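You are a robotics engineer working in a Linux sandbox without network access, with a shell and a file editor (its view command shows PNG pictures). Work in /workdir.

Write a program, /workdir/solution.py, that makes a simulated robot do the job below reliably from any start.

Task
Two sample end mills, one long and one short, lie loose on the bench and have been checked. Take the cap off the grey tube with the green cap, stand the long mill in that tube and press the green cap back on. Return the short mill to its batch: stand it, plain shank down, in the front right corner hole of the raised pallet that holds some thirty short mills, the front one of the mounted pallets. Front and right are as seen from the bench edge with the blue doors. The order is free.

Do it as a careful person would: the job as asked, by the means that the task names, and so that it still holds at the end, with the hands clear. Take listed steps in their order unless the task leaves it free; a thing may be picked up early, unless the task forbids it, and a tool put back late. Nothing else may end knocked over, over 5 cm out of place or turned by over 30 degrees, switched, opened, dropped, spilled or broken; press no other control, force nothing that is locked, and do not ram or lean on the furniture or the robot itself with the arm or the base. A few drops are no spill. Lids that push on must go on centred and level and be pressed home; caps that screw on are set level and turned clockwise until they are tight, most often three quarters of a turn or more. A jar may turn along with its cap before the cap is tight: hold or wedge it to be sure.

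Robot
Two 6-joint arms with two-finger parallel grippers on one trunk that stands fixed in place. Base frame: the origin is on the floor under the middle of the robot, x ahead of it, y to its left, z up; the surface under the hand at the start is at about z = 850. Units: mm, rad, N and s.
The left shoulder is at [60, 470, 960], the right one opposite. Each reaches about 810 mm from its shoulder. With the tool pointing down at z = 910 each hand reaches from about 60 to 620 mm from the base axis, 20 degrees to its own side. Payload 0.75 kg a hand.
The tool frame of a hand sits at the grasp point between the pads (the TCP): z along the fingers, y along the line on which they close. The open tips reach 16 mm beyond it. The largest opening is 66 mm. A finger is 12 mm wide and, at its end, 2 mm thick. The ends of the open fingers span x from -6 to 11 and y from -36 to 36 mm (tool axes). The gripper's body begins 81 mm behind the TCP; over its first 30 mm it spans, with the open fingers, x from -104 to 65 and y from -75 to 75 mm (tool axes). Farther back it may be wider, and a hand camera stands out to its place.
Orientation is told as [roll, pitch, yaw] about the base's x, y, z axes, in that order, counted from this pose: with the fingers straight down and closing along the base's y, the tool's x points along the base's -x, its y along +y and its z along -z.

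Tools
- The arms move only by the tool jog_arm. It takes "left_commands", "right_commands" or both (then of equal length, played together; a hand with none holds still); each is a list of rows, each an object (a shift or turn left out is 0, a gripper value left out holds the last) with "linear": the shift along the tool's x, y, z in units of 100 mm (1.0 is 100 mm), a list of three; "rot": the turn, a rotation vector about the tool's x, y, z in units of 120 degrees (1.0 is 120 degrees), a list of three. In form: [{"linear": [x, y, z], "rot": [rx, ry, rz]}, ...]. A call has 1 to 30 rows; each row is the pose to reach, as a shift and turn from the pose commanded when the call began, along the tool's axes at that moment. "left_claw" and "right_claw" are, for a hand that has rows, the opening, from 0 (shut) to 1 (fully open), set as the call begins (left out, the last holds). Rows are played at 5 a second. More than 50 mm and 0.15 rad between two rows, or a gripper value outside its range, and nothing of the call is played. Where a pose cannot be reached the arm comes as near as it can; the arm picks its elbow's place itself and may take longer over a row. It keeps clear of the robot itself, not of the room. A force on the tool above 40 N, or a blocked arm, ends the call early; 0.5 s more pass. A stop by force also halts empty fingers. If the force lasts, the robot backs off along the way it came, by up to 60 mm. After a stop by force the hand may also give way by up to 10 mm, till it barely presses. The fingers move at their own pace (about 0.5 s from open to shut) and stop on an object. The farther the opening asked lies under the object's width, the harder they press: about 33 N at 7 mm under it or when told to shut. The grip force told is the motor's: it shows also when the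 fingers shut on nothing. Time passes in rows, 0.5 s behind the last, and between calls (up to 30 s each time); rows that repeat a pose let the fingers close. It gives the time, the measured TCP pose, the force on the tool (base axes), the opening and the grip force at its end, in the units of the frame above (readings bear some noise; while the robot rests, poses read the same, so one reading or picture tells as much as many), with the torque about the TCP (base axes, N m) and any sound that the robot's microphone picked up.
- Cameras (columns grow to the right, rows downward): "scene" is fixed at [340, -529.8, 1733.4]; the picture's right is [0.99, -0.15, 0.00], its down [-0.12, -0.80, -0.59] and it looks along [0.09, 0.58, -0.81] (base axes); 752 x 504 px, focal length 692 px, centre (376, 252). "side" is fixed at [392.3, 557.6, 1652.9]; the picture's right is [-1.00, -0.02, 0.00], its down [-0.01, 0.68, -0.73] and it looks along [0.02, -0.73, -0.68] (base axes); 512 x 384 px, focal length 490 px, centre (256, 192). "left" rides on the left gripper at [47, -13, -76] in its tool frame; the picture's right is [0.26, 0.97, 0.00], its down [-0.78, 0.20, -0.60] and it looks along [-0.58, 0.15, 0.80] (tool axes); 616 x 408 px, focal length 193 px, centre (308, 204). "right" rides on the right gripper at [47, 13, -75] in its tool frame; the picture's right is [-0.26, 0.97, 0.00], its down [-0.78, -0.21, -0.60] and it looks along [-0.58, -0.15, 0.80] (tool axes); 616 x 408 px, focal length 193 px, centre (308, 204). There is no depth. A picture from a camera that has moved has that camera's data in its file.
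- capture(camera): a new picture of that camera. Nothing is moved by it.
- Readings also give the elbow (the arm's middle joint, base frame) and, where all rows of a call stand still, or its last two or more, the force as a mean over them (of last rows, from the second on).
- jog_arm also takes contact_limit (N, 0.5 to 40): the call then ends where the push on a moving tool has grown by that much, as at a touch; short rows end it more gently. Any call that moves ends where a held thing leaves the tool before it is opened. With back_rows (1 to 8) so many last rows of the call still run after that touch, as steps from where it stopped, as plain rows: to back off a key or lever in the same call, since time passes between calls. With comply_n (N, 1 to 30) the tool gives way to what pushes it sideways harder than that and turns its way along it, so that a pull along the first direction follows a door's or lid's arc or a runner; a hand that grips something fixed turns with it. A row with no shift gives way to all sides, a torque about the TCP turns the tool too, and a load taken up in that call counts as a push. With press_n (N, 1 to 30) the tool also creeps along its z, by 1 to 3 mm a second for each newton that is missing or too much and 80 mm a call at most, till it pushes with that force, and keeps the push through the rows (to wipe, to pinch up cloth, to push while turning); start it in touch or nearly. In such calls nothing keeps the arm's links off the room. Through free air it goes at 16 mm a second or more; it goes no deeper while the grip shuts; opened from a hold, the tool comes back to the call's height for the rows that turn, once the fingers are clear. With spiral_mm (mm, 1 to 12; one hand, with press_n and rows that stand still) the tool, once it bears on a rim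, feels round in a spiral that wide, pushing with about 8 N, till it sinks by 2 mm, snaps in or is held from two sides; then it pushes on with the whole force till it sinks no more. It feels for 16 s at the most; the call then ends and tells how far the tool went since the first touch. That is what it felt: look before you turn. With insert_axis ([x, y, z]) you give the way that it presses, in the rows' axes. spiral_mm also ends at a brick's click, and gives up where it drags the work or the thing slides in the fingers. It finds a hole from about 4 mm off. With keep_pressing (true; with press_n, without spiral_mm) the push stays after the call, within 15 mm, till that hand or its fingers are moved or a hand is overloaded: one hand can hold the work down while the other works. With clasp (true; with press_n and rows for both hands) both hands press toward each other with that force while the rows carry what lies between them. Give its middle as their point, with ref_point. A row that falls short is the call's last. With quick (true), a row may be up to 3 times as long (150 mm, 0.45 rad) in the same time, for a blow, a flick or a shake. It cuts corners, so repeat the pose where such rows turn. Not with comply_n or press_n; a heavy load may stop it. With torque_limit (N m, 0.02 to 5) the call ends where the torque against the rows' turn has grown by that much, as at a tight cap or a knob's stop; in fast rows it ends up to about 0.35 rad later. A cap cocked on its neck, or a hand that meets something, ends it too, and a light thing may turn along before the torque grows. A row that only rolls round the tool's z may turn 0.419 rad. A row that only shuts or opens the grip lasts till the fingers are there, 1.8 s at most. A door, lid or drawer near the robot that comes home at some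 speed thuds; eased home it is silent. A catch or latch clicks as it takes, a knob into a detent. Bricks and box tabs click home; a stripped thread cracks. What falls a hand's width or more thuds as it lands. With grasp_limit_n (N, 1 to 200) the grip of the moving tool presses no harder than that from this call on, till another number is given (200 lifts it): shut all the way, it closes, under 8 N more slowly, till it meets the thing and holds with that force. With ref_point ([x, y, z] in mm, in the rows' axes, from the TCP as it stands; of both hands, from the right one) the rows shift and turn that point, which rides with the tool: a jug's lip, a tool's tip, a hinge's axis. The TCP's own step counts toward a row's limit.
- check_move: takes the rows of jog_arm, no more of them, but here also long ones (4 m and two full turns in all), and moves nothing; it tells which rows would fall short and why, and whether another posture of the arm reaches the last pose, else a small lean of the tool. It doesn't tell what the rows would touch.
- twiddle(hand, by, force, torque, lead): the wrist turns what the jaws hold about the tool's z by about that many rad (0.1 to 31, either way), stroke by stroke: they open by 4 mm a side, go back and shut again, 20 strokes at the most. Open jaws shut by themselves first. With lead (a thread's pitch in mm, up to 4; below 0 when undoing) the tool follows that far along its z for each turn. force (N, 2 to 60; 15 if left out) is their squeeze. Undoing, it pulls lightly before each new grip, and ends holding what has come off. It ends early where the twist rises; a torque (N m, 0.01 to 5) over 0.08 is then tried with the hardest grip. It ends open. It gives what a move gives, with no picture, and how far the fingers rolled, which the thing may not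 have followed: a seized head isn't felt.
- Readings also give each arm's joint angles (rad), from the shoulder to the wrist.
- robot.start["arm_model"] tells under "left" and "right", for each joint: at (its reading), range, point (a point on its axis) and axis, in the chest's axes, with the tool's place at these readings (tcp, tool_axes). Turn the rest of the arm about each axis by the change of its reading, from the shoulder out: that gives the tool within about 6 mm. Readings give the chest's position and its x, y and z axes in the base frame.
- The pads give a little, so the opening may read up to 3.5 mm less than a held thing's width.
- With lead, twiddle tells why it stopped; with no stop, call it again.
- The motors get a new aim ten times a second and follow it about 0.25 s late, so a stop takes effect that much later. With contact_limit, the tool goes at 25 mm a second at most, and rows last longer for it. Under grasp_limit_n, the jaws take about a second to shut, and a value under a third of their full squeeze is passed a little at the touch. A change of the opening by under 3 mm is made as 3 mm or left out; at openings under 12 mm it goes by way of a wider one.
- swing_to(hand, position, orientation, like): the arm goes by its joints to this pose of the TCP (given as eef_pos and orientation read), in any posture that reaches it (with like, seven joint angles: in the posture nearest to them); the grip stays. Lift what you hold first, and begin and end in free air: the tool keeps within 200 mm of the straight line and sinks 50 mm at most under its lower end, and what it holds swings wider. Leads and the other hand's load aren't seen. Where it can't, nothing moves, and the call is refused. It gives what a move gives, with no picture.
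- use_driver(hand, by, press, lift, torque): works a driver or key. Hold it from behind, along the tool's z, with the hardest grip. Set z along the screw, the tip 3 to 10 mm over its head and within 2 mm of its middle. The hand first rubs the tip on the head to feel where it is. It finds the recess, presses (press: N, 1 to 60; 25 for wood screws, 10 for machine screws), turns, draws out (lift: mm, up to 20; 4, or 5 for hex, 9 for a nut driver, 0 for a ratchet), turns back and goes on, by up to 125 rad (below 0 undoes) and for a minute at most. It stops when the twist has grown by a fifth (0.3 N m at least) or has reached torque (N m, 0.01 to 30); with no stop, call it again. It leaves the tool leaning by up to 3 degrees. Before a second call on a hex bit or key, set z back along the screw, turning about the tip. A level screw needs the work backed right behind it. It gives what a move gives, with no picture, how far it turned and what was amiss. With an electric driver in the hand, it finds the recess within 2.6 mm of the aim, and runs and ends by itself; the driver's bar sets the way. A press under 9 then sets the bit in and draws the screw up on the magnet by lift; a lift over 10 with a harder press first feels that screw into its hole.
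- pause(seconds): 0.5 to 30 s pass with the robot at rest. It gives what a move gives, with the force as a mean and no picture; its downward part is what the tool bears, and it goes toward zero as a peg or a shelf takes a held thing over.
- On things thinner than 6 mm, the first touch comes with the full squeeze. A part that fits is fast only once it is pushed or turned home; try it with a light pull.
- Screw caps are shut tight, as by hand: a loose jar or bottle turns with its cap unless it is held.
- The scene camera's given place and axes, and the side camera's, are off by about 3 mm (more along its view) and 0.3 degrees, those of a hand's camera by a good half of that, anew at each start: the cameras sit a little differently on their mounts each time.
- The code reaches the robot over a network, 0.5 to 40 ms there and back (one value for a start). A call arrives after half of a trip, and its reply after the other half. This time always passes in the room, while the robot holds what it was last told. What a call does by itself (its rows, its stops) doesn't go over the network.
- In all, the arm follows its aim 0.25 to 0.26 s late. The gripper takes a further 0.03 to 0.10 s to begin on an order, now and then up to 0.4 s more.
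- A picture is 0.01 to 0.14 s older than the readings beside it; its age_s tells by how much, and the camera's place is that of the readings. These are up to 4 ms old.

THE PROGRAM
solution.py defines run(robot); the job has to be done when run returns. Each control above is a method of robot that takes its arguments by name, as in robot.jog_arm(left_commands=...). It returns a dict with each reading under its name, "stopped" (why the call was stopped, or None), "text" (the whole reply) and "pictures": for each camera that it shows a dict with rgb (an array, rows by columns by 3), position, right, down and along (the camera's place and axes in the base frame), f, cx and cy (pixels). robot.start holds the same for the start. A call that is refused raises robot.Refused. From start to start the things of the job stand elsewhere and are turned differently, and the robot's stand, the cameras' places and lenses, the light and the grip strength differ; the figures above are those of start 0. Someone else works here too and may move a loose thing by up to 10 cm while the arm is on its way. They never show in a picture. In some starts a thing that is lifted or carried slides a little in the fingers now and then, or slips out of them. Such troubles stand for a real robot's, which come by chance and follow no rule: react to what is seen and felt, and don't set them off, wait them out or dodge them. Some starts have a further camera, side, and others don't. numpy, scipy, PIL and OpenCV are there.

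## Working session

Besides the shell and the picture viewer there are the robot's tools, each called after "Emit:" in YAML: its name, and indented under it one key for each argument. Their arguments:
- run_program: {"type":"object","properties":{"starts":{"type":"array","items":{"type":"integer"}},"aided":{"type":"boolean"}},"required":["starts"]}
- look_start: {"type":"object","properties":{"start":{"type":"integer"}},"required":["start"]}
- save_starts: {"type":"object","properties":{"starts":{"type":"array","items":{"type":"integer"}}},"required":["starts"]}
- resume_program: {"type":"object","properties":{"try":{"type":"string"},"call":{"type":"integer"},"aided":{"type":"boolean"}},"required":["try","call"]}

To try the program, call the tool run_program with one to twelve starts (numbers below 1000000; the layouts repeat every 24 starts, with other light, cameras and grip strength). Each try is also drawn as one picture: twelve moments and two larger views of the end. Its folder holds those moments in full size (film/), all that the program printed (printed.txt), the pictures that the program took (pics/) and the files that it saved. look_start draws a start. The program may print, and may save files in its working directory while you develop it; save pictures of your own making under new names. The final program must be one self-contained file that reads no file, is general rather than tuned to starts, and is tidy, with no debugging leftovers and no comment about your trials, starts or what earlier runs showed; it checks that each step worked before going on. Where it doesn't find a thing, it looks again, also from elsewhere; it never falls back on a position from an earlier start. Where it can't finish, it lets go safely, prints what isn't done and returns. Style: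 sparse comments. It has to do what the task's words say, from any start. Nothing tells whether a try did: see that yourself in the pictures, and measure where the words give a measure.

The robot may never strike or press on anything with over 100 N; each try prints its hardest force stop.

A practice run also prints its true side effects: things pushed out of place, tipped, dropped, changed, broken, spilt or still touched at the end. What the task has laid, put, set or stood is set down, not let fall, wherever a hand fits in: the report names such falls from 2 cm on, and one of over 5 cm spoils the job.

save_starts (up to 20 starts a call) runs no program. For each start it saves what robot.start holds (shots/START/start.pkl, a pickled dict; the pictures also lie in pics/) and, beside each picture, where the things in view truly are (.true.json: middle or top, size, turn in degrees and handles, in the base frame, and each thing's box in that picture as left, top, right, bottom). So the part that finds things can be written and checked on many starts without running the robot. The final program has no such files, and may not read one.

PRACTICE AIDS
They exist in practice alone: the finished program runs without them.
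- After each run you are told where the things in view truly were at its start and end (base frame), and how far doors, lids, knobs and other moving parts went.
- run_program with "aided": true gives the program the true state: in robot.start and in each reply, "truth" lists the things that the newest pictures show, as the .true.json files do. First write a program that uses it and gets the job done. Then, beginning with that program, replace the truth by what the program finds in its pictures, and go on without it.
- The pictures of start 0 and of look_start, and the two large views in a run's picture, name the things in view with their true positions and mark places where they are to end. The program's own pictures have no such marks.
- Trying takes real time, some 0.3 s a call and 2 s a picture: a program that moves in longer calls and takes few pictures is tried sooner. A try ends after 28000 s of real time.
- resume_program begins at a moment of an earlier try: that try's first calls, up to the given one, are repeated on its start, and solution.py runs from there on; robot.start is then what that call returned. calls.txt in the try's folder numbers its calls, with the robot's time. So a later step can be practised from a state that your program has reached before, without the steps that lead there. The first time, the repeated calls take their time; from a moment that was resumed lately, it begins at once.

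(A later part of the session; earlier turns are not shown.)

```bash
cd /workdir && cat src/a_geometry.py src/c_kinematics.py src/e_calibrate.py
```

```text
"""Pack the long end mill into its tube and return the short one to its pallet."""
import collections
import contextlib
import itertools

import cv2
import numpy as np
from scipy.optimize import least_squares
from scipy.spatial.transform import Rotation

# Sizes and heights in mm.
BENCH = 850.0
MILL_R = 5.0
LONG, SHORT = 128.0, 89.0
TUBE_R, RIM_R, TUBE_H = 14.0, 13.3, 134.0
CAP_R, CAP_H, CAP_OVERLAP = 16.25, 14.0, 11.0
PLATE, HOLE_DEPTH, PITCH, COLUMNS, ROWS = BENCH + 161.0, 34.0, 20.0, 8, 12

X, Y, Z = np.eye(3)
DOWN = np.diag([-1.0, 1.0, -1.0])


class Trouble(Exception):
    """A step did not work and may be tried again."""


def unit(v):
    v = np.asarray(v, float)
    return v / np.linalg.norm(v, axis=-1, keepdims=True)


def turn(vector):
    return Rotation.from_rotvec(vector).as_matrix()


def turn_of(matrix):
    return Rotation.from_matrix(matrix).as_rotvec()


def about(i, j, angle):
    c, s = np.cos(angle), np.sin(angle)
    matrix = np.zeros(np.shape(angle) + (3, 3))
    matrix[..., i, i], matrix[..., j, j], matrix[..., j, i], matrix[..., i, j] = c, c, s, -s
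    matrix[..., 3 - i - j, 3 - i - j] = 1
    return matrix


def about_y(angle):
    return about(2, 0, angle)


def about_z(angle):
    return about(0, 1, angle)


def heading(a):
    return np.array([np.cos(a), np.sin(a), 0.0])


def bearing(v):
    return np.arctan2(v[1], v[0])


def wrap(a):
    return (a + np.pi) % (2 * np.pi) - np.pi


def at_height(p, z):
    return np.array([p[0], p[1], z], float)


def axes(z, x):
    """Tool axes with the fingers along z and the camera side toward x."""
    z = unit(z)
    x = unit(np.asarray(x, float) - z * np.dot(x, z))
    return np.column_stack([x, np.cross(z, x), z])


def aimed(yaw, dip):
    """Tool axes pointing along yaw and dip below level, the camera underneath."""
    h = heading(yaw)
    return axes(h * np.cos(dip) - Z * np.sin(dip), -h * np.sin(dip) - Z * np.cos(dip))


class View:
    """A picture with the pose of its camera."""

    def __init__(self, rgb, position, rotation, focal, centre):
        self.rgb, self.p, self.R, self.f, self.c = rgb, position, rotation, focal, centre

    @classmethod
    def of(cls, picture):
        u, _, vt = np.linalg.svd(np.column_stack([picture[k] for k in ("right", "down", "along")]))
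        centre = np.array([picture["cx"], picture["cy"]], float) - 0.5
        return cls(np.asarray(picture["rgb"]), np.array(picture["position"], float), u @ vt, picture["f"], centre)

    def placed(self, position, rotation):
        return View(self.rgb, position, rotation, self.f, self.c)

    def nudged(self, by):
        return self.placed(self.p + by[:3], turn(by[3:]) @ self.R)

    def grey(self):
        return self.rgb.astype(np.float32).mean(axis=2)

    def project(self, points):
        q = (np.asarray(points, float) - self.p) @ self.R
        return q[..., :2] / np.maximum(q[..., 2:], 1e-3) * self.f + self.c

    def shows(self, points, margin=1):
        uv = self.project(points)
        return ((uv >= margin) & (uv <= np.array(self.rgb.shape[1::-1]) - 1 - margin)).all(axis=-1)

    def rays(self, pixels):
        xy = (np.asarray(pixels, float) - self.c) / self.f
        return unit(np.concatenate([xy, np.ones_like(xy[..., :1])], axis=-1) @ self.R.T)

    def on_level(self, pixels, z):
        d = self.rays(pixels)
        return self.p + d * (z - self.p[2]) / np.minimum(d[..., 2:], -1e-6)

    def sample(self, image, points):
        uv = np.clip(self.project(points), -1e4, 1e4).astype(np.float32)
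        return cv2.remap(image, uv[..., 0], uv[..., 1], cv2.INTER_LINEAR, borderMode=cv2.BORDER_REPLICATE)

    def scale(self, point):
        """Pixels per mm at a point."""
        return self.f / max((point - self.p) @ self.R[:, 2], 1.0)


def level_grid(x0, x1, y0, y1, z, step):
    x, y = np.meshgrid(np.arange(x0, x1 + step / 2, step), np.arange(y0, y1 + step / 2, step))
    return np.dstack([x, y, np.full(x.shape, z)])


def blur(image, sigma):
    return cv2.GaussianBlur(image, (0, 0), sigma)


def vertex(a, b, c):
    """Offset of the extremum of the parabola through three samples."""
    bend = a - 2 * b + c
    return np.clip(0.5 * (a - c) / np.where(np.abs(bend) < 1e-9, 1e-9, bend), -1, 1)


# ---- The arms' geometry. Joint angles count as for the right arm; the left arm's readings are mirrored.

SHOULDER = {"left": np.array([60.0, 470.0, 960.0]), "right": np.array([60.0, -470.0, 960.0])}
SIGNS = {"left": np.array([-1.0, 1, 1, -1, 1, -1]), "right": np.ones(6)}
UPPER_ARM, FOREARM, HAND = np.array([59.5, 0.0, 300.0]), 300.0, 199.8
LOW = np.array([-3.05, -1.81, 0.04, -3.05, -1.83, -3.05])
HIGH = np.array([3.05, 1.22, 3.10, 3.05, 2.19, 3.05])
TCP = np.zeros(3)
NOTHING = np.zeros((0, 4))
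WIDEST = 66.0


class Model:
    """An arm with its 17 errors: shift and turn of its foot, five joint zeros, shift and turn of its camera."""

    def __init__(self, side, errors):
        self.errors = errors
        self.shoulder, self.foot = SHOULDER[side] + errors[:3], turn(errors[3:6])
        self.zeros = np.r_[0, errors[6:11]]
        self.camera_shift, self.camera_turn = errors[11:14], turn(errors[14:])

    def postures(self, p, R):
        """The elbow-up joint readings that give a pose of the TCP."""
        wrist = (p - R[:, 2] * HAND - self.shoulder) @ self.foot
        upper, kink = np.linalg.norm(UPPER_ARM), np.arctan2(UPPER_ARM[0], UPPER_ARM[2])
        cosine = (wrist @ wrist - upper ** 2 - FOREARM ** 2) / (2 * upper * FOREARM)
        if abs(cosine) > 1:
            return []
        bend = np.arccos(cosine)
        lean = np.arctan2(np.hypot(*wrist[:2]), wrist[2]) - np.arctan2(FOREARM * np.sin(bend), upper + FOREARM * cosine)
        w = (self.foot @ about_z(bearing(wrist)) @ about_y(lean + bend)).T @ R
        return [wrap(np.array([bearing(wrist), lean - kink, bend + kink, np.arctan2(s * w[1, 2], s * w[0, 2]),
                               s * np.arccos(np.clip(w[2, 2], -1, 1)), np.arctan2(s * w[2, 1], -s * w[2, 0])])
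                     - self.zeros) for s in (1, -1)]

    def solve(self, p, R, seed, at=TCP, loose=False):
        """Joint readings near seed that bring the tool's point `at` to p. If loose, the heading counts little."""
        weight = np.array([1, 1, 1, 400, 400, 6 if loose else 400])
        q = seed.copy()
        for _ in range(25):
            chain = Chain(self, q)
            point = chain.point(at)
            miss = np.r_[p - point, turn_of(R @ chain.R.T)] * weight
            rows = np.vstack([chain.jacobian(point) * weight[:, None], 3 * np.eye(6)])
            step = np.linalg.lstsq(rows, np.r_[miss, 3 * (seed - q)], rcond=None)[0]
            q += step / max(1, np.abs(step).max() / 0.3)
            if np.abs(step).max() < 1e-5:
                break
        return q if np.linalg.norm(miss) < 4 else None


class Chain:
    """The places of an arm's links for joint readings of shape (..., 6)."""

    def __init__(self, model, q):
        q = q + model.zeros
        waist = model.foot @ about_z(q[..., 0])
        upper = waist @ about_y(q[..., 1])
        fore = upper @ about_y(q[..., 2])
        rolled = fore @ about_z(q[..., 3])
        self.R = rolled @ about_y(q[..., 4]) @ about_z(q[..., 5])
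        self.shoulder = model.shoulder
        self.elbow = self.shoulder + upper @ UPPER_ARM
        self.wrist = self.elbow + fore[..., 2] * FOREARM
        self.p = self.wrist + self.R[..., 2] * HAND
        self.axes = [waist[..., 2], waist[..., 1], waist[..., 1], fore[..., 2], rolled[..., 1], self.R[..., 2]]

    def point(self, local):
        return self.p + self.R @ local

    def local(self, point):
        return (point - self.p) @ self.R

    def jacobian(self, point):
        pivots = np.array([self.shoulder, self.shoulder, self.elbow, self.wrist, self.wrist, self.wrist])
        return np.hstack([np.cross(self.axes, point - pivots), self.axes]).T

    def spheres(self, carried):
        """The arm as rows of x, y, z, radius: the spheres carried in the tool's frame, forearm, upper arm."""
        centres = [self.p[..., None, :] + carried[:, :3] @ np.swapaxes(self.R, -1, -2)]
        share = np.linspace(0, 1, 7)[:, None]
        for a, b in ((self.wrist, self.elbow), (self.elbow, self.shoulder)):
            centres.append(a[..., None, :] + share * (b - a)[..., None, :])
        centres = np.concatenate(centres, axis=-2)
        radii = np.r_[carried[:, 3], [38] * 7, [50] * 7]
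        return np.concatenate([centres, np.broadcast_to(radii[:, None], centres.shape[:-1] + (1,))], axis=-1)


def workable(q, spare=0.04, least_bend=0.5):
    return q is not None and (q > LOW + spare).all() and (q < HIGH - spare).all() and q[2] > least_bend


# ---- What the arms have to keep clear of.

FURNITURE = np.array([
    (-28, 170, -48, 268, 0, PLATE + 2),       # the raised pallet
    (-8, 150, 45, 230, 0, PLATE + 57),        # its mills
    (50, 150, -8, 230, 0, PLATE + 57),
    (170, 900, -100, 900, 0, BENCH + 300),    # the pallets behind it
    (-62, 900, -400, -98, 0, BENCH + 42),     # the loose pallet
    (-70, 900, -900, -280, 0, BENCH + 200),   # scales
    (-45, 900, 268, 900, 0, BENCH + 140),     # gauge and slide
    (-300, -260, 655, 780, 0, BENCH + 100),   # the other tubes
    (-62, 900, 238, 900, BENCH + 415, 3000),  # the gantry
    (-105, 900, 450, 900, BENCH + 380, 3000),
], float)
# Where the tube may stand as long as it has not been seen.
ANYWHERE = np.array([(x, y, BENCH + 70, 75) for x in range(-330, -100, 70) for y in range(-130, 400, 70)])


def hand_spheres(width):
    """The gripper as rows of x, y, z, radius in the tool's frame."""
    finger = [(0, 1, 11, 6), (0, 2, 2, 8), (0, 4, -9, 11), (0, 7, -22, 15), (-8, 12, -40, 15), (8, 12, -40, 15),
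              (-12, 16, -62, 20), (12, 16, -62, 20)]
    rail = [(x, y, -96, 21) for x in (-8, 18) for y in range(-60, 61, 30)]
    cover = [(x, y, z, 22) for x in (-88, -62) for y in (-11, 11) for z in (-97, -121)]
    rest = [(48, -13, -86, 21), (48, 13, -86, 21), (0, 0, -135, 44), (0, 0, -168, 42)]
    return np.array([(x, s * (width / 2 + y), z, r) for x, y, z, r in finger for s in (1, -1)] + rail + cover + rest)


def rod_spheres(a, b, radius):
    count = int(np.linalg.norm(b - a) / (1.2 * radius)) + 2
    return np.column_stack([np.linspace(a, b, count), np.full(count, radius)])


def gap_between(spheres, others):
    """The least distance of spheres (..., n, 4) from others (..., m, 4)."""
    apart = np.linalg.norm(spheres[..., :, None, :3] - others[..., None, :, :3], axis=-1)
    return (apart - spheres[..., :, None, 3] - others[..., None, :, 3]).min(axis=(-1, -2))


def gap_to_furniture(spheres):
    centres = spheres[..., None, :3]
    outside = np.maximum(FURNITURE[:, ::2] - centres, centres - FURNITURE[:, 1::2])
    return (np.linalg.norm(np.maximum(outside, 0), axis=-1) - spheres[..., 3:]).min(axis=(-1, -2))


# ---- The readings are off by millimetres and degrees, so each arm first learns its errors from views of the pallet.

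ERROR_SIZES = np.r_[100, 100, 4, np.radians([0.5, 0.5, 3, 1, 1, 4, 3, 1.5]), 1.5, 1.5, 2.5, np.radians([0.2] * 3)]
VIEWS_TO_CALIBRATE = 9


def view_misfit(arm, model, q, place, axes_seen, middle):
    """How far, in standard errors, the modelled camera is from one that was locked on holes around `middle`."""
    p, R = arm.camera(q, model)
    far = np.linalg.norm(middle - place) / 200
    return np.r_[((middle - p) @ R - (middle - place) @ axes_seen) / (0.3 + far * np.array([0.1, 0.1, 0.4])),
                 turn_of(axes_seen.T @ R) / (0.001 + 0.001 * far)]


def fit_errors(arm, sightings):
    """Fits the arm's model. Gives the information on the scaled errors and each sighting's misfit."""
    usual = np.r_[-USUAL_PALLET, np.zeros(14)]

    def misfits(scaled):
        model = Model(arm.side, usual + scaled * ERROR_SIZES)
        return np.concatenate([view_misfit(arm, model, *sighting) for sighting in sightings] + [scaled])
    fit = least_squares(misfits, (arm.model.errors - usual) / ERROR_SIZES)
    arm.model = Model(arm.side, usual + fit.x * ERROR_SIZES)
    return fit.jac.T @ fit.jac, np.sqrt((fit.fun[:-17].reshape(-1, 6) ** 2).mean(axis=1))


def pallet_viewpoints(arm, margin):
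    """Postures in which the camera sees many empty holes on the arm's side of the pallet, and their middle."""
    middle = np.array([40, 20 if arm.side == "right" else 200, PLATE])
    found = arm.viewpoints(middle, (0.65, 1.4), (140, 300), 2500, aside=0.6)
    found = found[arm.clearance(found, [ANYWHERE]) > margin]
    holes = middle + level_grid(-50, 90, -40, 40, 0, 20).reshape(-1, 3)
    shares = [arm.in_view(q, holes) for q in found]
    if len(found) < 10:
        raise Trouble("the %s arm has no good view of the pallet" % arm.side)
    return found[shares >= np.percentile(shares, 35)], middle


def most_telling(arm, candidates, middle, information):
    def worth(q):
        seen = (q, *arm.camera(q), middle)
        nudged = (Model(arm.side, arm.model.errors + 1e-4 * step) for step in np.diag(ERROR_SIZES))
        slopes = np.array([view_misfit(arm, model, *seen) for model in nudged]) / 1e-4
        return np.linalg.slogdet(information + slopes @ slopes.T)[1] - 0.15 * np.abs(q - arm.q).sum()
    return max(candidates[arm.random.permutation(len(candidates))[:60]], key=worth)


def sight_pallet(arm, reach, degrees):
    """Looks for the pallet near where the arm's model has it. With no reach, the model has to be right within a hole."""
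    view = arm.look()
    if reach:
        steps = np.arange(-degrees, degrees + 1, 3)
        turns = [np.radians(r) for r in itertools.product(steps, repeat=3) if np.linalg.norm(r) <= 1.25 * degrees]
        found = find_plate(view, (-reach, reach, -reach, reach), turns)
    else:
        found = lock_on_holes(view.nudged(np.r_[-PLATE * Z, 0, 0, 0]), view.grey(), (7, 3, 2), (6.0, 0.03))
    if found is None or found[2] < 0.35 or len(found[1]) < 14:
        return None
    return arm.q, found[0].p + PLATE * Z, found[0].R, found[1].mean(axis=0) + PLATE * Z


def first_sighting(arm, reach):
    """Looks from high up, and from other places if need be."""
    spot = np.array([-90.0, -50.0, 1170.0]) if arm.side == "right" else np.array([-120.0, 170.0, 1130.0])
    for shift in ((0, 0, 0), (-60, 0, 0), (0, -50, 0), (-40, 50, 0), (40, 0, 0), (-100, -50, 0), (-40, -100, 0)):
        p = spot + shift
        for q in filter(workable, arm.model.postures(p, aimed(0.45 if arm.side == "right" else -0.2, 0.7))[:1]):
            arm.travel(q, [ANYWHERE], 40)
            if sighting := sight_pallet(arm, reach, 6):
                return sighting
    raise Trouble("the pallet was not found")


def calibrate(arm, reach):
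    sightings = [first_sighting(arm, reach)]
    information, _ = fit_errors(arm, sightings)
    for _ in range(3 * VIEWS_TO_CALIBRATE):
        rough = len(sightings) < 4
        try:
            arm.travel(most_telling(arm, *pallet_viewpoints(arm, 45 if rough else 30), information), [ANYWHERE], 35)
        except Trouble:
            continue
        if sighting := sight_pallet(arm, 45 if rough else 0, 3):
            sightings.append(sighting)
            information, misfits = fit_errors(arm, sightings)
            if len(sightings) >= 5 and misfits.max() > 2.5:
                del sightings[misfits.argmax()]
                information, _ = fit_errors(arm, sightings)
            elif len(sightings) >= VIEWS_TO_CALIBRATE:
                return
    raise Trouble("the %s arm could not be calibrated" % arm.side)


def calibrated_arms(robot):
    left, right = Arm(robot, "left"), Arm(robot, "right")
    left.other, right.other = right, left
    left.park([ANYWHERE])
    calibrate(right, 150)
    right.park([ANYWHERE])
    left.model = Model("left", np.r_[right.model.errors[:2], np.zeros(15)])
    calibrate(left, 60)
    left.park([ANYWHERE])
    return left, right
```

```bash
cd /workdir && cat src/f_sight.py lib.py said.sh show.py t39.py; cat dev/full.py
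```

```text
# ---- Finding the things in a picture.

CLEAR_BENCH = (-356, -45, -300, 620)
ON_TUBE, ON_BENCH = BENCH + TUBE_H + CAP_H / 2 - CAP_OVERLAP, BENCH + CAP_H / 2


def disc(size):
    return cv2.getStructuringElement(cv2.MORPH_ELLIPSE, (size, size))


def circle(centre, axis, radius, count=72):
    frame, a = axes(axis, [0.3, 0.8, 0.01]), np.linspace(0, 2 * np.pi, count, endpoint=False)
    return centre + radius * np.column_stack([np.cos(a), np.sin(a)]) @ frame[:, :2].T


def profiles(image, pixels, normals, reach):
    """Samples of a picture across an outline, and how far outside it they lie."""
    steps = np.arange(-reach, reach + 0.01, 0.25)
    uv = (pixels[:, None] + steps[:, None] * normals[:, None]).astype(np.float32)
    return cv2.remap(image, uv[..., 0], uv[..., 1], cv2.INTER_CUBIC, borderMode=cv2.BORDER_REPLICATE), steps


def peaks(response, steps):
    """The place and height of each row's peak. The height is 0 where the peak is at an end."""
    best = response.argmax(axis=1)
    rows, i = np.arange(len(response)), np.clip(best, 1, len(steps) - 2)
    fine = vertex(response[rows, i - 1], response[rows, i], response[rows, i + 1])
    return steps[i] + 0.25 * fine, np.maximum(response[rows, i], 0) * (best == i)


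def outline(pixels, count=80):
    """Evenly spaced points on the hull of some pixels, with the outward normals."""
    hull = cv2.convexHull(pixels.astype(np.float32))[:, 0].astype(float)
    hull = np.vstack([hull, hull[:1]])
    run = np.r_[0, np.cumsum(np.linalg.norm(np.diff(hull, axis=0), axis=1))]
    spots = (np.arange(count) + 0.5) / count * run[-1]
    points = np.column_stack([np.interp(spots, run, hull[:, k]) for k in (0, 1)])
    normals = unit(np.diff(hull, axis=0)[np.searchsorted(run, spots) - 1])[:, ::-1] * [1, -1]
    return points, normals * np.sign(((points - hull.mean(axis=0)) * normals).sum(axis=1, keepdims=True))


def fit_outline(view, shape, guess, slack, locate, reaches):
    """Shifts a convex shape till its outline lies where `locate` finds edges. Gives the place and the share seen."""
    place = np.array(guess, float)
    for reach in reaches:
        points, normals = outline(view.project(place + shape))
        offsets, weights = locate(points, normals, reach)
        edges = (points * normals).sum(axis=1) + offsets

        def off(p):
            return (view.project(p + shape) @ normals.T).max(axis=0) - edges

        def misfit(p):
            robust = off(p) / np.sqrt(1 + (off(p) / (0.2 * reach)) ** 2)
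            return np.r_[robust * weights, 0.3 * (p - guess) / slack]
        place = least_squares(misfit, place, method="lm").x
    return place, np.mean((weights > 0.5) & (np.abs(off(place)) < 0.6))


def greenness(view):
    rgb = blur(view.rgb.astype(np.float32), 0.5)
    usual = np.median(rgb[::4, ::4].reshape(-1, 3), axis=0)
    r, g, b = np.moveaxis(rgb * (usual.mean() / usual), -1, 0)
    return (g - np.maximum(r, b)) / (g + 15), g - (r + b) / 2


def fit_cap(view, guess, axis=Z, slack=(10, 10, 10), reaches=(8, 4, 2)):
    """The middle of the green cap, and the share of its outline that is seen."""
    share, amount = greenness(view)

    def locate(points, normals, reach):
        values, steps = profiles(np.minimum(share, 0.35), points, normals, reach)
        rough, drop = peaks(-np.gradient(cv2.blur(values, (5, 1)), axis=1), steps)
        values, steps = profiles(amount, points + rough[:, None] * normals, normals, 2)
        inner, outer = values[:, :3].mean(axis=1), values[:, -3:].mean(axis=1)
        covered = np.clip((values - outer[:, None]) / np.maximum(inner - outer, 1)[:, None], 0, 1).mean(axis=1)
        return rough + (covered - 0.5) * 4.25, np.clip((inner - outer) / 16, 0, 1) * (drop > 0.012)
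    shape = np.vstack([circle(end * axis * CAP_H / 2, axis, CAP_R) for end in (1, -1)])
    return fit_outline(view, shape, guess, np.array(slack), locate, reaches)


def fit_rim(view, guess, axis, slack=(4, 4, 3)):
    """The middle of the open tube's bright rim, and the share of it that is seen."""
    grey = view.grey()
    ridges = blur(grey, 0.7) - blur(grey, 2.0)

    def locate(points, normals, reach):
        offsets, height = peaks(*profiles(ridges, points, normals, reach))
        return offsets, np.clip(height / 6, 0, 1)
    return fit_outline(view, circle(0, axis, RIM_R), guess, np.array(slack), locate, (8, 4, 2))


def spot_cap(view):
    """The middle of the green cap, whether it is on the tube or lies on the bench, or None."""
    count, _, boxes, middles = cv2.connectedComponentsWithStats((greenness(view)[0] > 0.17).astype(np.uint8))
    found = []
    for i, z in itertools.product(range(1, count), (ON_TUBE, ON_BENCH)):
        guess = view.on_level(middles[i], z)
        size = boxes[i, cv2.CC_STAT_AREA] / (view.scale(guess) * CAP_R) ** 2
        if 1 < size < 9 and on_bench(guess, -30) and view.scale(guess) > 0.3:
            place, seen = fit_cap(view, guess, slack=(10, 10, 0.05))
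            found.append((seen, place))
    seen, place = max(found, key=lambda f: f[0], default=(0, None))
    return place if seen > 0.4 else None


def on_bench(p, margin):
    x0, x1, y0, y1 = CLEAR_BENCH
    return x0 + margin < p[0] < x1 - margin and y0 + margin < p[1] < y1 - margin


def fluted(view, grey, end, inward):
    """How much the end of a lying mill differs from the plain stretch next to it."""
    u, v = np.meshgrid(np.arange(0, 26, 0.5), np.arange(-5.5, 5.6, 0.5))
    strip = view.sample(grey, end + u[..., None] * inward + v[..., None] * np.cross(Z, inward))
    strip = cv2.GaussianBlur(np.log(strip + 25), (0, 0), sigmaX=2.5, sigmaY=1)
    return np.abs(strip[:, 7:22] - strip[:, 28:].mean(axis=1, keepdims=True)).mean()


def spot_mills(view):
    """Mills that lie whole in a view, by length: middle, direction to the shank end, how sure that direction is."""
    grey, grid = view.grey(), level_grid(*(np.array(CLEAR_BENCH) + [-30, 30, -30, 30]), BENCH + MILL_R, 1.0)
    plain = cv2.morphologyEx(blur(view.sample(grey, grid), 0.7), cv2.MORPH_OPEN, disc(9))
    around = cv2.morphologyEx(plain, cv2.MORPH_CLOSE, disc(21))
    usable = view.shows(grid, 2) & (np.linalg.norm(grid - view.p, axis=-1) < 1.6 * (view.p[2] - BENCH))
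    count, labels, boxes, _ = cv2.connectedComponentsWithStats(((plain < 0.82 * around - 3) & usable).astype(np.uint8))
    light = around * cv2.erode(usable.astype(np.uint8), disc(5))
    found = {}
    for i in np.flatnonzero((boxes[:, cv2.CC_STAT_AREA] > 500) & (boxes[:, cv2.CC_STAT_AREA] < 2500)):
        points = grid[labels == i]
        middle = points.mean(axis=0)
        along = np.linalg.svd(points - middle, full_matrices=False)[2][0]
        (a, b), width = np.percentile((points - middle) @ along, [0.3, 99.7]), 3.46 * np.std((points - middle) @ np.cross(Z, along))
        middle, length = middle + along * (a + b) / 2, LONG if b - a > (LONG + SHORT) / 2 else SHORT
        if not (-8 < b - a - length < 12 and 7 < width < 18 and on_bench(middle, 0)):
            continue
        ring = [middle + along * u * (length / 2 + 6) + np.cross(Z, along) * v * 13 for u in (-1, -0.5, 0, 0.5, 1) for v in (-1, 0, 1)]
        levels = [light[tuple(np.round(p - grid[0, 0])[1::-1].astype(int))] for p in ring if on_bench(p, 4)]
        if min(levels, default=0) > 0.45 * max(levels + [70]):
            ends = [fluted(view, grey, middle - s * along * length / 2, s * along) for s in (1, -1)]
            sure = np.log(ends[0] / ends[1])
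            found[length] = middle, along * np.sign(sure), abs(sure)
    return found


def change(view, before, spot):
    """Where a picture differs, from 0 to 1, from an earlier one that is first laid on it round a spot."""
    now, then = (blur(v.rgb.astype(np.float32), 0.5) for v in (view, before))
    greys = [v.grey().astype(np.uint8) for v in (before, view)]
    near = cv2.circle(np.zeros_like(greys[0]), view.project(spot).astype(int).tolist(), 90, 1, -1)
    corners = cv2.goodFeaturesToTrack(greys[0], 200, 0.01, 5, mask=near)
    if corners is not None and len(corners) > 10:
        moved = cv2.calcOpticalFlowPyrLK(*greys, corners, None, winSize=(11, 11), maxLevel=1)[0]
        shift = cv2.estimateAffine2D(corners, moved, ransacReprojThreshold=0.5)[0]
        if shift is not None and np.abs(shift[:, :2] - np.eye(2)).max() < 0.04:
            then = cv2.warpAffine(then, shift, near.shape[::-1], flags=cv2.INTER_CUBIC, borderMode=cv2.BORDER_REPLICATE)
    then *= np.median((now[near > 0] + 1) / (then[near > 0] + 1), axis=0)
    doubt = 0.3 * cv2.morphologyEx(then, cv2.MORPH_GRADIENT, disc(3))
    return np.clip((np.abs(now - then) / (9 + 0.2 * then + doubt)).max(axis=2), 0, 1).astype(np.float32)


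def find_bar(view, marked, top, along, across, stretch, offsets, leans):
    """Finds a mill, marked in a picture, near the line from `top` along a direction, in its plane with `across`.
    Gives how plainly it is seen within a stretch of the line, a point of its axis near top, its direction,
    and how far it goes on from that point."""
    normal = unit(np.cross(along, top + along * np.mean(stretch) - view.p))
    side = normal * np.sign(normal @ across)

    def strip(lean, u, v):
        points = top + u[:, None, None] * (along + lean * side) + v[None, :, None] * side
        return np.where(view.shows(points), view.sample(marked, points), np.nan)
    v, k = np.arange(-offsets - 11, offsets + 11.1, 0.25), np.arange(-11, 11.1, 0.25)
    kernel = np.sign(MILL_R - np.abs(k)) * np.exp(-np.abs(np.abs(k) - MILL_R) / 3)
    kernel /= np.where(kernel > 0, kernel[kernel > 0].sum(), -kernel[kernel < 0].sum())
    found = []
    for lean in np.arange(-leans, leans + 0.001, 0.005):
        rows = strip(lean, np.arange(*stretch, 1.0), v)
        score = np.convolve(np.nansum(rows, axis=0) / len(rows), kernel, "valid")
        found.append((score.max(), v[len(k) // 2 + score.argmax()], lean))
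    score, offset, lean = max(found)
    u = np.arange(np.mean(stretch), stretch[1] + 40, 0.25)
    inside = np.nan_to_num(strip(lean, u, offset + np.arange(-3.5, 3.6, 0.5)), nan=1).mean(axis=1)
    end = u[np.cumsum(inside - 0.55).argmax()]
    way = along + lean * across / (across @ side)
    rounding = MILL_R * abs(np.tan(np.arcsin(unit(top + along * end - view.p) @ along)))
    return score, top + offset * across / (across @ side), unit(way), end * np.linalg.norm(way) - 0.8 * rounding


def refind_mill(view, pinch, along, head):
    """Checks from close by that a mill lies under the fingers. Gives the point of its axis at the pinch, or None."""
    grey, across = np.log(blur(view.grey(), 0.5) + 10), np.cross(Z, along)
    beside = pinch + np.arange(15, 45, 2)[:, None, None] * along + np.array([-13, -11, 11, 13])[:, None] * across
    marked = np.clip(np.abs(grey - np.median(view.sample(grey, beside))) / 0.45, 0, 1).astype(np.float32)
    score, top, way, end = find_bar(view, marked, pinch + 40 * along, -along, across, (0, 36), 5, 0.15)
    debug("refind", score, (top + way * 40 - pinch) @ across, np.degrees(way @ across), end - 40 - head)
    return top + way * 40 if score > 0.45 and end > 40 + head - 8 else None


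def cap_is_at(view, middle):
    """Whether most of the green near a place lies within the outline of a cap that is there."""
    green, inside = greenness(view)[0] > 0.14, np.zeros(view.rgb.shape[:2], np.uint8)
    shape = np.vstack([circle(middle + end * Z * CAP_H / 2, Z, CAP_R + 3) for end in (1, -1)])
    cv2.fillConvexPoly(inside, cv2.convexHull(view.project(shape).astype(np.int32)), 1)
    near = cv2.dilate(inside, disc(21)) > 0
    debug("cap_is_at", green[inside > 0].sum() / max(inside.sum(), 1), green[inside > 0].sum() / max(green[near].sum(), 1))
    return green[inside > 0].sum() > max(0.08 * inside.sum(), 0.85 * green[near].sum())


def mill_shows_through(view, before, rim, axis):
    """Whether a bar darkens the tube's wall, for a camera that has kept its place on the tube."""
    now, then = (blur(v.grey(), 1.0) + 10 for v in (view, before))
    darker = np.clip(12 * np.log(then / now * np.median(now / then)), -1, 1).astype(np.float32)
    score = find_bar(view, darker, rim - 30 * axis, -axis, np.cross(axis, rim - view.p), (0, 70), 7, 0.12)[0]
    debug("through", score)
    return score > 0.25
import glob,pickle,json,sys,os,time
for _f in sorted(glob.glob('/workdir/src/*.py')): exec(compile(open(_f).read(),_f,'exec'))
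def debug(*a): pass
from mont import mont
np.set_printoptions(precision=1,suppress=True,linewidth=200)
class Try:
    def __init__(s,name):
        s.dir=sorted(glob.glob(f'/workdir/runs/{name}*'),key=len)[0]; s.L,s.N=pickle.load(open(s.dir+'/log.pkl','rb'))
        f=[x[2]['n'] for x in s.N if x[1]=='first']; s.first=f[0] if f else 0
        s.looks={n:k for n,t,k in s.N if t=='look'}
    def rgb(s,n,side):
        caps=[i for i,(name,kw,_) in enumerate(s.L) if name=='capture' and kw['camera']==side]
        files=sorted(glob.glob(f'{s.dir}/pics/*_{side}.png'),key=lambda f:int(os.path.basename(f).split('_')[0]))
        return cv2.imread(files[caps.index(n)-len(caps)])[...,::-1].copy()
    def view(s,n):
        k=s.looks[n]; return View(s.rgb(n,k['side']),k['p'],k['R'],k['f'],k['c'])
    def notes(s,tag): return [(n,k) for n,t,k in s.N if t==tag]
def big(v,k=2): return cv2.resize(np.ascontiguousarray(v.rgb[...,::-1]),None,fx=k,fy=k,interpolation=cv2.INTER_CUBIC)
def dots(im,v,P,k=2,col=(0,255,0),r=1):
    for u in np.atleast_2d(v.project(P)).reshape(-1,2):
        if np.abs(u).max()<1e4: cv2.circle(im,tuple(np.round(((u+.5)*k-.5)*8).astype(int)),r*8 if r else 4,col,-1,cv2.LINE_AA,3)
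    return im
def around(im,v,P,k,w,h):
    u=(v.project(P)+.5)*k; x=int(np.clip(u[0]-w/2,0,max(im.shape[1]-w,0))); y=int(np.clip(u[1]-h/2,0,max(im.shape[0]-h,0))); return im[y:y+h,x:x+w]
def truth_at(T,n):
    out={}
    for _,_,d in T.L[:n+1]:
        for t in d.get('truth') or []:
            if t['name']=='short end mill' or (t['name']=='tube cap' and t['centre'][1]>500 and abs(t['centre'][2]-940)<2): continue
            out[t['name']]=t
    return out
def tplace(tr,name,H=None):
    H=H if H is not None else tr['front pallet front right hole']['top']; t=tr[name]
    return np.array(t.get('centre',t.get('top')))-[H[0],H[1],0]
def ring(c,r,n=24): return c+r*np.array([heading(a) for a in np.arange(n)*2*np.pi/n])
def plot(series,w=500,h=350,title=''):
    im=np.full((h,w,3),255,np.uint8); xs=np.concatenate([np.ravel(s[0]) for s in series]); ys=np.concatenate([np.ravel(s[1]) for s in series])
    x0,x1,y0,y1=xs.min(),xs.max()+1e-9,ys.min(),ys.max()+1e-9; cols=[(200,0,0),(0,150,0),(0,0,220),(0,150,200),(150,0,150),(0,0,0),(150,150,0)]
    P=lambda x,y:(int(10+(x-x0)/(x1-x0)*(w-20)),int(h-20-(y-y0)/(y1-y0)*(h-40)))
    cv2.line(im,P(x0,0),P(x1,0),(200,200,200)); cv2.line(im,P(0,y0),P(0,y1),(200,200,200))
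    for k,s in enumerate(series):
        for x,y in zip(np.ravel(s[0]),np.ravel(s[1])): cv2.circle(im,P(x,y),2,cols[k%7],-1)
    cv2.putText(im,f'{title} x {x0:.3g}..{x1:.3g} y {y0:.3g}..{y1:.3g}',(5,14),0,0.45,(0,0,0),1); return im
#!/bin/bash
# said.sh try [grep-pattern]
sed 's/array//g; s/np.float64//g; s/  */ /g; s/\[ /[/g; s/ \]/]/g' runs/$1/said.txt | grep -E "${2:-.}" | cut -c1-${3:-170}
from lib import *
T=Try(sys.argv[1]); sc=float(sys.argv[2]); cols=int(sys.argv[3]); ns=list(T.looks)
sel=eval('ns['+sys.argv[4]+']') if len(sys.argv)>4 and ':' in sys.argv[4] else ([int(x) for x in sys.argv[4:]] or ns)
ims=[]
for n in sel:
    im=big(T.view(n),1); cv2.putText(im,f'{n} {T.looks[n]["side"][0]}',(5,400),0,0.7,(0,255,255),2); ims.append(im)
print(sel); mont(ims,cols,'v/a.png',sc)
from lib import *
np.set_printoptions(precision=2,suppress=True,linewidth=220)
T=Try(sys.argv[1]); a,b=int(sys.argv[2]),int(sys.argv[3])
for n in range(a,b):
    name,kw,d=T.L[n]
    side=kw.get('hand') or ('left' if 'left_commands' in kw else 'right' if 'right_commands' in kw else kw.get('camera'))
    if side and side+'_eef_pos' in d: print(n,name,side,'t',d['clock'],np.array(d[side+'_eef_pos']),np.array(d[side+'_joint angles'])[[0,1,3,4,5,6]],'F',np.array(d[side+'_ft_force']),'w',d[side+'_grip_width'],(d['stopped'] or '')[:60],np.array(kw.get('position',[])), [l for l in d['text'].splitlines() if l.startswith('heard')] or '')
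    else: print(n,name,side)
_persist = Handling.persist
def persist(self, count, step, *a):
    r = _persist(self, count, step, *a)
    if step.__name__ in ('open_tube', 'insert_long_mill', 'close_tube'): job_ckpt(step.__name__, self)
    return r
Handling.persist = persist
_cal = calibrated_arms
def calibrated_arms(robot):
    left, right = _cal(robot); checkpoint('cal', left, right); say('calibrated'); return left, right
def main(robot):
    if CK is None: return real_run(robot)
    job = job_of(robot)
    steps = [("finding", job.survey, 2), ("returning", job.return_short_mill, 6), ("open_tube", job.open_tube, 5), ("insert_long", job.insert_long_mill, 6), ("close_tube", job.close_tube, 6), ("putting", job.tidy_up, 1), ("withdrawing", job.withdraw, 3)]
    first = next((i + 1 for i, s in enumerate(steps) if CK['name'].startswith(s[0])), 0)
    for name, step, count in steps[first:]:
        job.persist(count, step); job_ckpt(name, job)
```

```bash
cd /workdir && ./said.sh 018_start13 . 200 | head -60; python t39.py 018_start13 180 215
```

```text
[116] calibrated
[122] sees right {128.0: ([-289.3, 253.7, 855. , 1. , 0. , 0. , 0.3])}
[131] sees left {89.0: ([-270.5, -12.9, 855. , 1. , -0. , 0. , 1.5]), 128.0: ([-293. , 256.5, 855. , 1. , -0. , 0. , 1.3]), 'cap': ([-109.3, 234.5, 980.]), 'tube': ([-109.3, 234.5, 850.])}
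[131] done finding the things
[139] sees right {89.0: ([-269.5, -13.7, 855. , 1. , 0. , 0. , 2.6]), 'cap': ([-108.8, 237.9, 980.]), 'tube': ([-108.8, 237.9, 850.])}
[146] refind 0.77 -0.05 0.29 -2.48
[147] mill [0. -0.1 0.] [-0.3 0.8 -1.7]
[162] held 89.00 [-0.9 0. -0.5] -0.58 0.80 -0.98
[168] in [-2.7 3.2 -1.3] [-1.1 0.4 -9.7]
[170] down [-1.7 0.1 -3.4]
[174] stands 0.79 [0.7 0.4 8.] 44.72
[174] done returning the short mill
[183] sees left {128.0: ([-294.8, 256.8, 855. , 1. , 0. , 0. , 2.4]), 'cap': ([-110.9, 235.2, 980.]), 'tube': ([-110.9, 235.2, 850.])}
[187] sees left {128.0: ([-291.1, 256.7, 855. , 1. , 0. , 0. , 3.2]), 'cap': ([-110.8, 235. , 980.]), 'tube': ([-110.8, 235. , 850.])}
[194] cap_is_at 0.34 1.00
[197] cap_is_at 0.32 1.00
[199] PRINT the fingers missed the tube
[203] PRINT the right arm was stopped on its way: stopped (right hand): the force on the tool passed its limit at 40 N (the readings are from after the stop); the commanded pose is now the measured on
[207] PRINT the right arm was stopped on its way: stopped (right hand): the force on the tool passed its limit at 40 N (the readings are from after the stop); the commanded pose is now the measured on
[210] PRINT the right arm was stopped on its way: stopped (right hand): the force on the tool passed its limit at 40 N (the readings are from after the stop); the commanded pose is now the measured on
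[219] sees left {}
[223] sees left {}
[227] sees left {128.0: ([-291.1, 256.5, 855. , 1. , 0. , 0. , 4.2])}
[231] sees left {}
[235] sees left {128.0: ([-291. , 257. , 855. , 1. , -0. , 0. , 5.4])}
[239] sees left {128.0: ([-291.5, 257. , 855. , 1. , -0. , 0. , 6.8])}
[243] sees left {128.0: ([-292.5, 256.9, 855. , 1. , 0. , 0. , 8.3])}
[251] sees right {}
[258] sees left {}
[265] sees right {}
[272] sees left {}
[276] sees left {}
[284] sees right {}
[288] sees right {}
[292] sees right {}
[296] sees right {}
[303] sees left {128.0: ([-292. , 256.5, 855. , 1. , -0. , 0. , 9.])}
[307] sees left {128.0: ([-289.5, 256.5, 855. , 1. , -0. , 0. , 9.6])}
[311] sees left {}
[316] sees left {128.0: ([-292.1, 256.5, 855. , 1. , -0. , 0. , 10.7]), 'cap': ([-37.3, 333.4, 857.])}
[320] sees left {128.0: ([-292. , 256.3, 855. , 1. , -0. , 0. , 11.3]), 'cap': ([-37.1, 337.1, 857.])}
[329] sees right {128.0: ([-289.5, 254.3, 855. , 1. , 0. , 0. , 12.2])}
[337] sees left {}
[344] sees right {}
[344] PRINT the tube was not found
[345] PRINT the tube was not found
[345] PRINT Not done: packing the long mill, since the tube was not found.
[345] done packing the long mill
[345] done putting the tube back
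[348] done withdrawing the hands
180 swing_to left t 208.3 [ 547.4  201.8 1066.1] [0.43 0.41 1.06 0.22 1.25 1.5 ] F [ 20.1 -10.2   5.5] w 66.1  [ 541.91  205.92 1090.52] 
181 jog_arm left t 209.1 [ 546.6  202.4 1065.8] [0.43 0.41 1.06 0.21 1.25 1.5 ] F [-9.9  4.  -7.9] w 66.1  [] 
182 pause None
183 capture left
184 swing_to left t 211.8 [ 516.   191.9 1098.8] [0.53 0.33 1.05 0.04 1.32 1.92] F [ 5.5 -3.1 -4.5] w 66.1  [ 509.93  194.22 1125.44] 
185 jog_arm left t 212.5 [ 515.8  191.8 1100.1] [0.53 0.33 1.05 0.04 1.32 1.92] F [ 5.9 -2.8  3.7] w 66.1  [] 
186 pause None
187 capture left
188 swing_to right t 215.0 [ 487.  -307.6 1145.3] [ 0.36 -0.04  1.46 -0.    1.12 -0.01] F [-14.4  -6.2  -9.3] w 22.0  [ 490.02 -305.75 1153.  ] 
189 swing_to right t 216.2 [ 567.9 -173.  1088.4] [ 0.53  0.26  1.37 -0.01  0.64 -0.01] F [-16.5 -10.5  -5.1] w 22.0  [ 569.42 -169.54 1098.96] 
190 swing_to right t 217.5 [ 582.   -31.1 1015.9] [ 0.7   0.57  1.28 -0.03  0.16  0.  ] F [-16.5 -14.5  -1. ] w 22.0  [ 583.45  -27.82 1028.62] 
191 swing_to right t 218.8 [531.   87.3 932.4] [ 0.87  0.87  1.19 -0.01 -0.33 -0.03] F [-14.4 -18.3   5. ] w 22.0  [531.95  90.94 946.08] 
192 jog_arm right t 219.5 [531.5  87.5 932.6] [ 0.87  0.88  1.19 -0.01 -0.33 -0.03] F [ 4.3  5.5 -2.9] w 22.0  [] 
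193 pause None
194 capture right
195 jog_arm right t 222.3 [548.9 108.3 935.5] [ 0.87  0.98  0.98 -0.02 -0.23 -0.02] F [-14.8 -15.9  -0.4] w 22.0  [] 
196 pause None
197 capture right
198 jog_arm right t 225.1 [567.2 128.9 932.5] [ 0.87  1.13  0.69 -0.09 -0.08  0.05] F [-2.5 -2.  -2. ] w 22.0  [] ['heard: thud']
199 jog_arm right t 226.6 [568.3 128.2 932.7] [ 0.87  1.13  0.69 -0.03 -0.08 -0.01] F [ 3.9  6.5 -2.2] w 0.0  [] 
200 jog_arm right t 228.1 [568.2 128.2 932.8] [ 0.87  1.12  0.69 -0.04 -0.08 -0.01] F [ 3.8  6.7 -1.9] w 18.0  [] 
201 jog_arm right t 230.1 [568.2 127.4 993.1] [ 0.87  1.04  0.64 -0.05  0.05  0.01] F [-12.2 -20.3  -3.6] w 18.0  [] 
202 swing_to right t 231.2 [ 585.9   91.5 1002.6] [ 0.82  0.95  0.72 -0.09  0.17  0.05] F [-20.8 -22.5  -3.5] w 18.0 stopped (right hand): the force on the tool passed its limit [ 608.14  -14.54 1108.82] 
203 swing_to right t 232.0 [585.5  93.8 994.5] [ 0.82  0.96  0.72 -0.08  0.16  0.04] F [20.6 23.5 -0.8] w 18.0  [ 585.31   90.9  1031.7 ] 
204 jog_arm right t 233.3 [586.5  92.4 993.2] [ 0.82  0.96  0.72 -0.12  0.17  0.08] F [ 8.9 10.9 -3. ] w 36.0  [] 
205 jog_arm right t 235.1 [ 587.3   92.6 1051.6] [ 0.83  0.96  0.53 -0.1   0.36  0.06] F [12.  12.9  2.1] w 36.0  [] 
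206 swing_to right t 236.2 [ 592.5   72.  1051. ] [ 0.81  0.91  0.59 -0.11  0.43  0.07] F [-23.6 -25.5  -4.5] w 36.0 stopped (right hand): the force on the tool passed its limit [ 604.99  -51.71 1148.52] 
207 swing_to right t 236.9 [ 592.7   71.4 1053.1] [ 0.81  0.91  0.58 -0.11  0.44  0.07] F [-17.3 -19.3  -7. ] w 36.0  [ 590.55   69.99 1079.4 ] 
208 jog_arm right t 238.5 [ 592.7   71.6 1053.8] [ 0.81  0.91  0.58 -0.11  0.44  0.07] F [9.  9.3 3. ] w 53.9  [] 
209 swing_to right t 239.6 [ 598.8   37.3 1058.3] [ 0.77  0.83  0.66 -0.1   0.53  0.07] F [-21.9 -21.3  -5.8] w 53.9 stopped (right hand): the force on the tool passed its limit [ 601.22  -70.11 1147.61] 
210 swing_to right t 240.3 [ 599.4   37.6 1058.9] [ 0.77  0.83  0.66 -0.11  0.53  0.08] F [6.6 5.9 0.7] w 53.9  [ 596.87   35.52 1085.43] 
211 jog_arm right t 241.9 [ 599.2   37.3 1058.6] [ 0.77  0.83  0.66 -0.11  0.53  0.08] F [-0.7  0.3 -2.1] w 66.1  [] 
212 swing_to right t 243.1 [ 591.8 -135.1 1132.2] [ 0.58  0.43  0.96 -0.07  0.88  0.05] F [22.5 15.5  7.9] w 66.1  [ 584.1  -141.3  1159.64] 
213 swing_to right t 244.3 [ 501.7 -295.3 1174.6] [ 0.39  0.04  1.25 -0.03  1.24  0.02] F [15.7  7.2  9.8] w 66.1  [ 493.69 -299.71 1190.3 ] 
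214 swing_to right t 245.4 [ 355.1 -409.9 1183.1] [ 0.2  -0.35  1.55  0.    1.6  -0.01] F [11.9  3.5  9.4] w 66.1  [ 347.92 -411.71 1188.96] 
```

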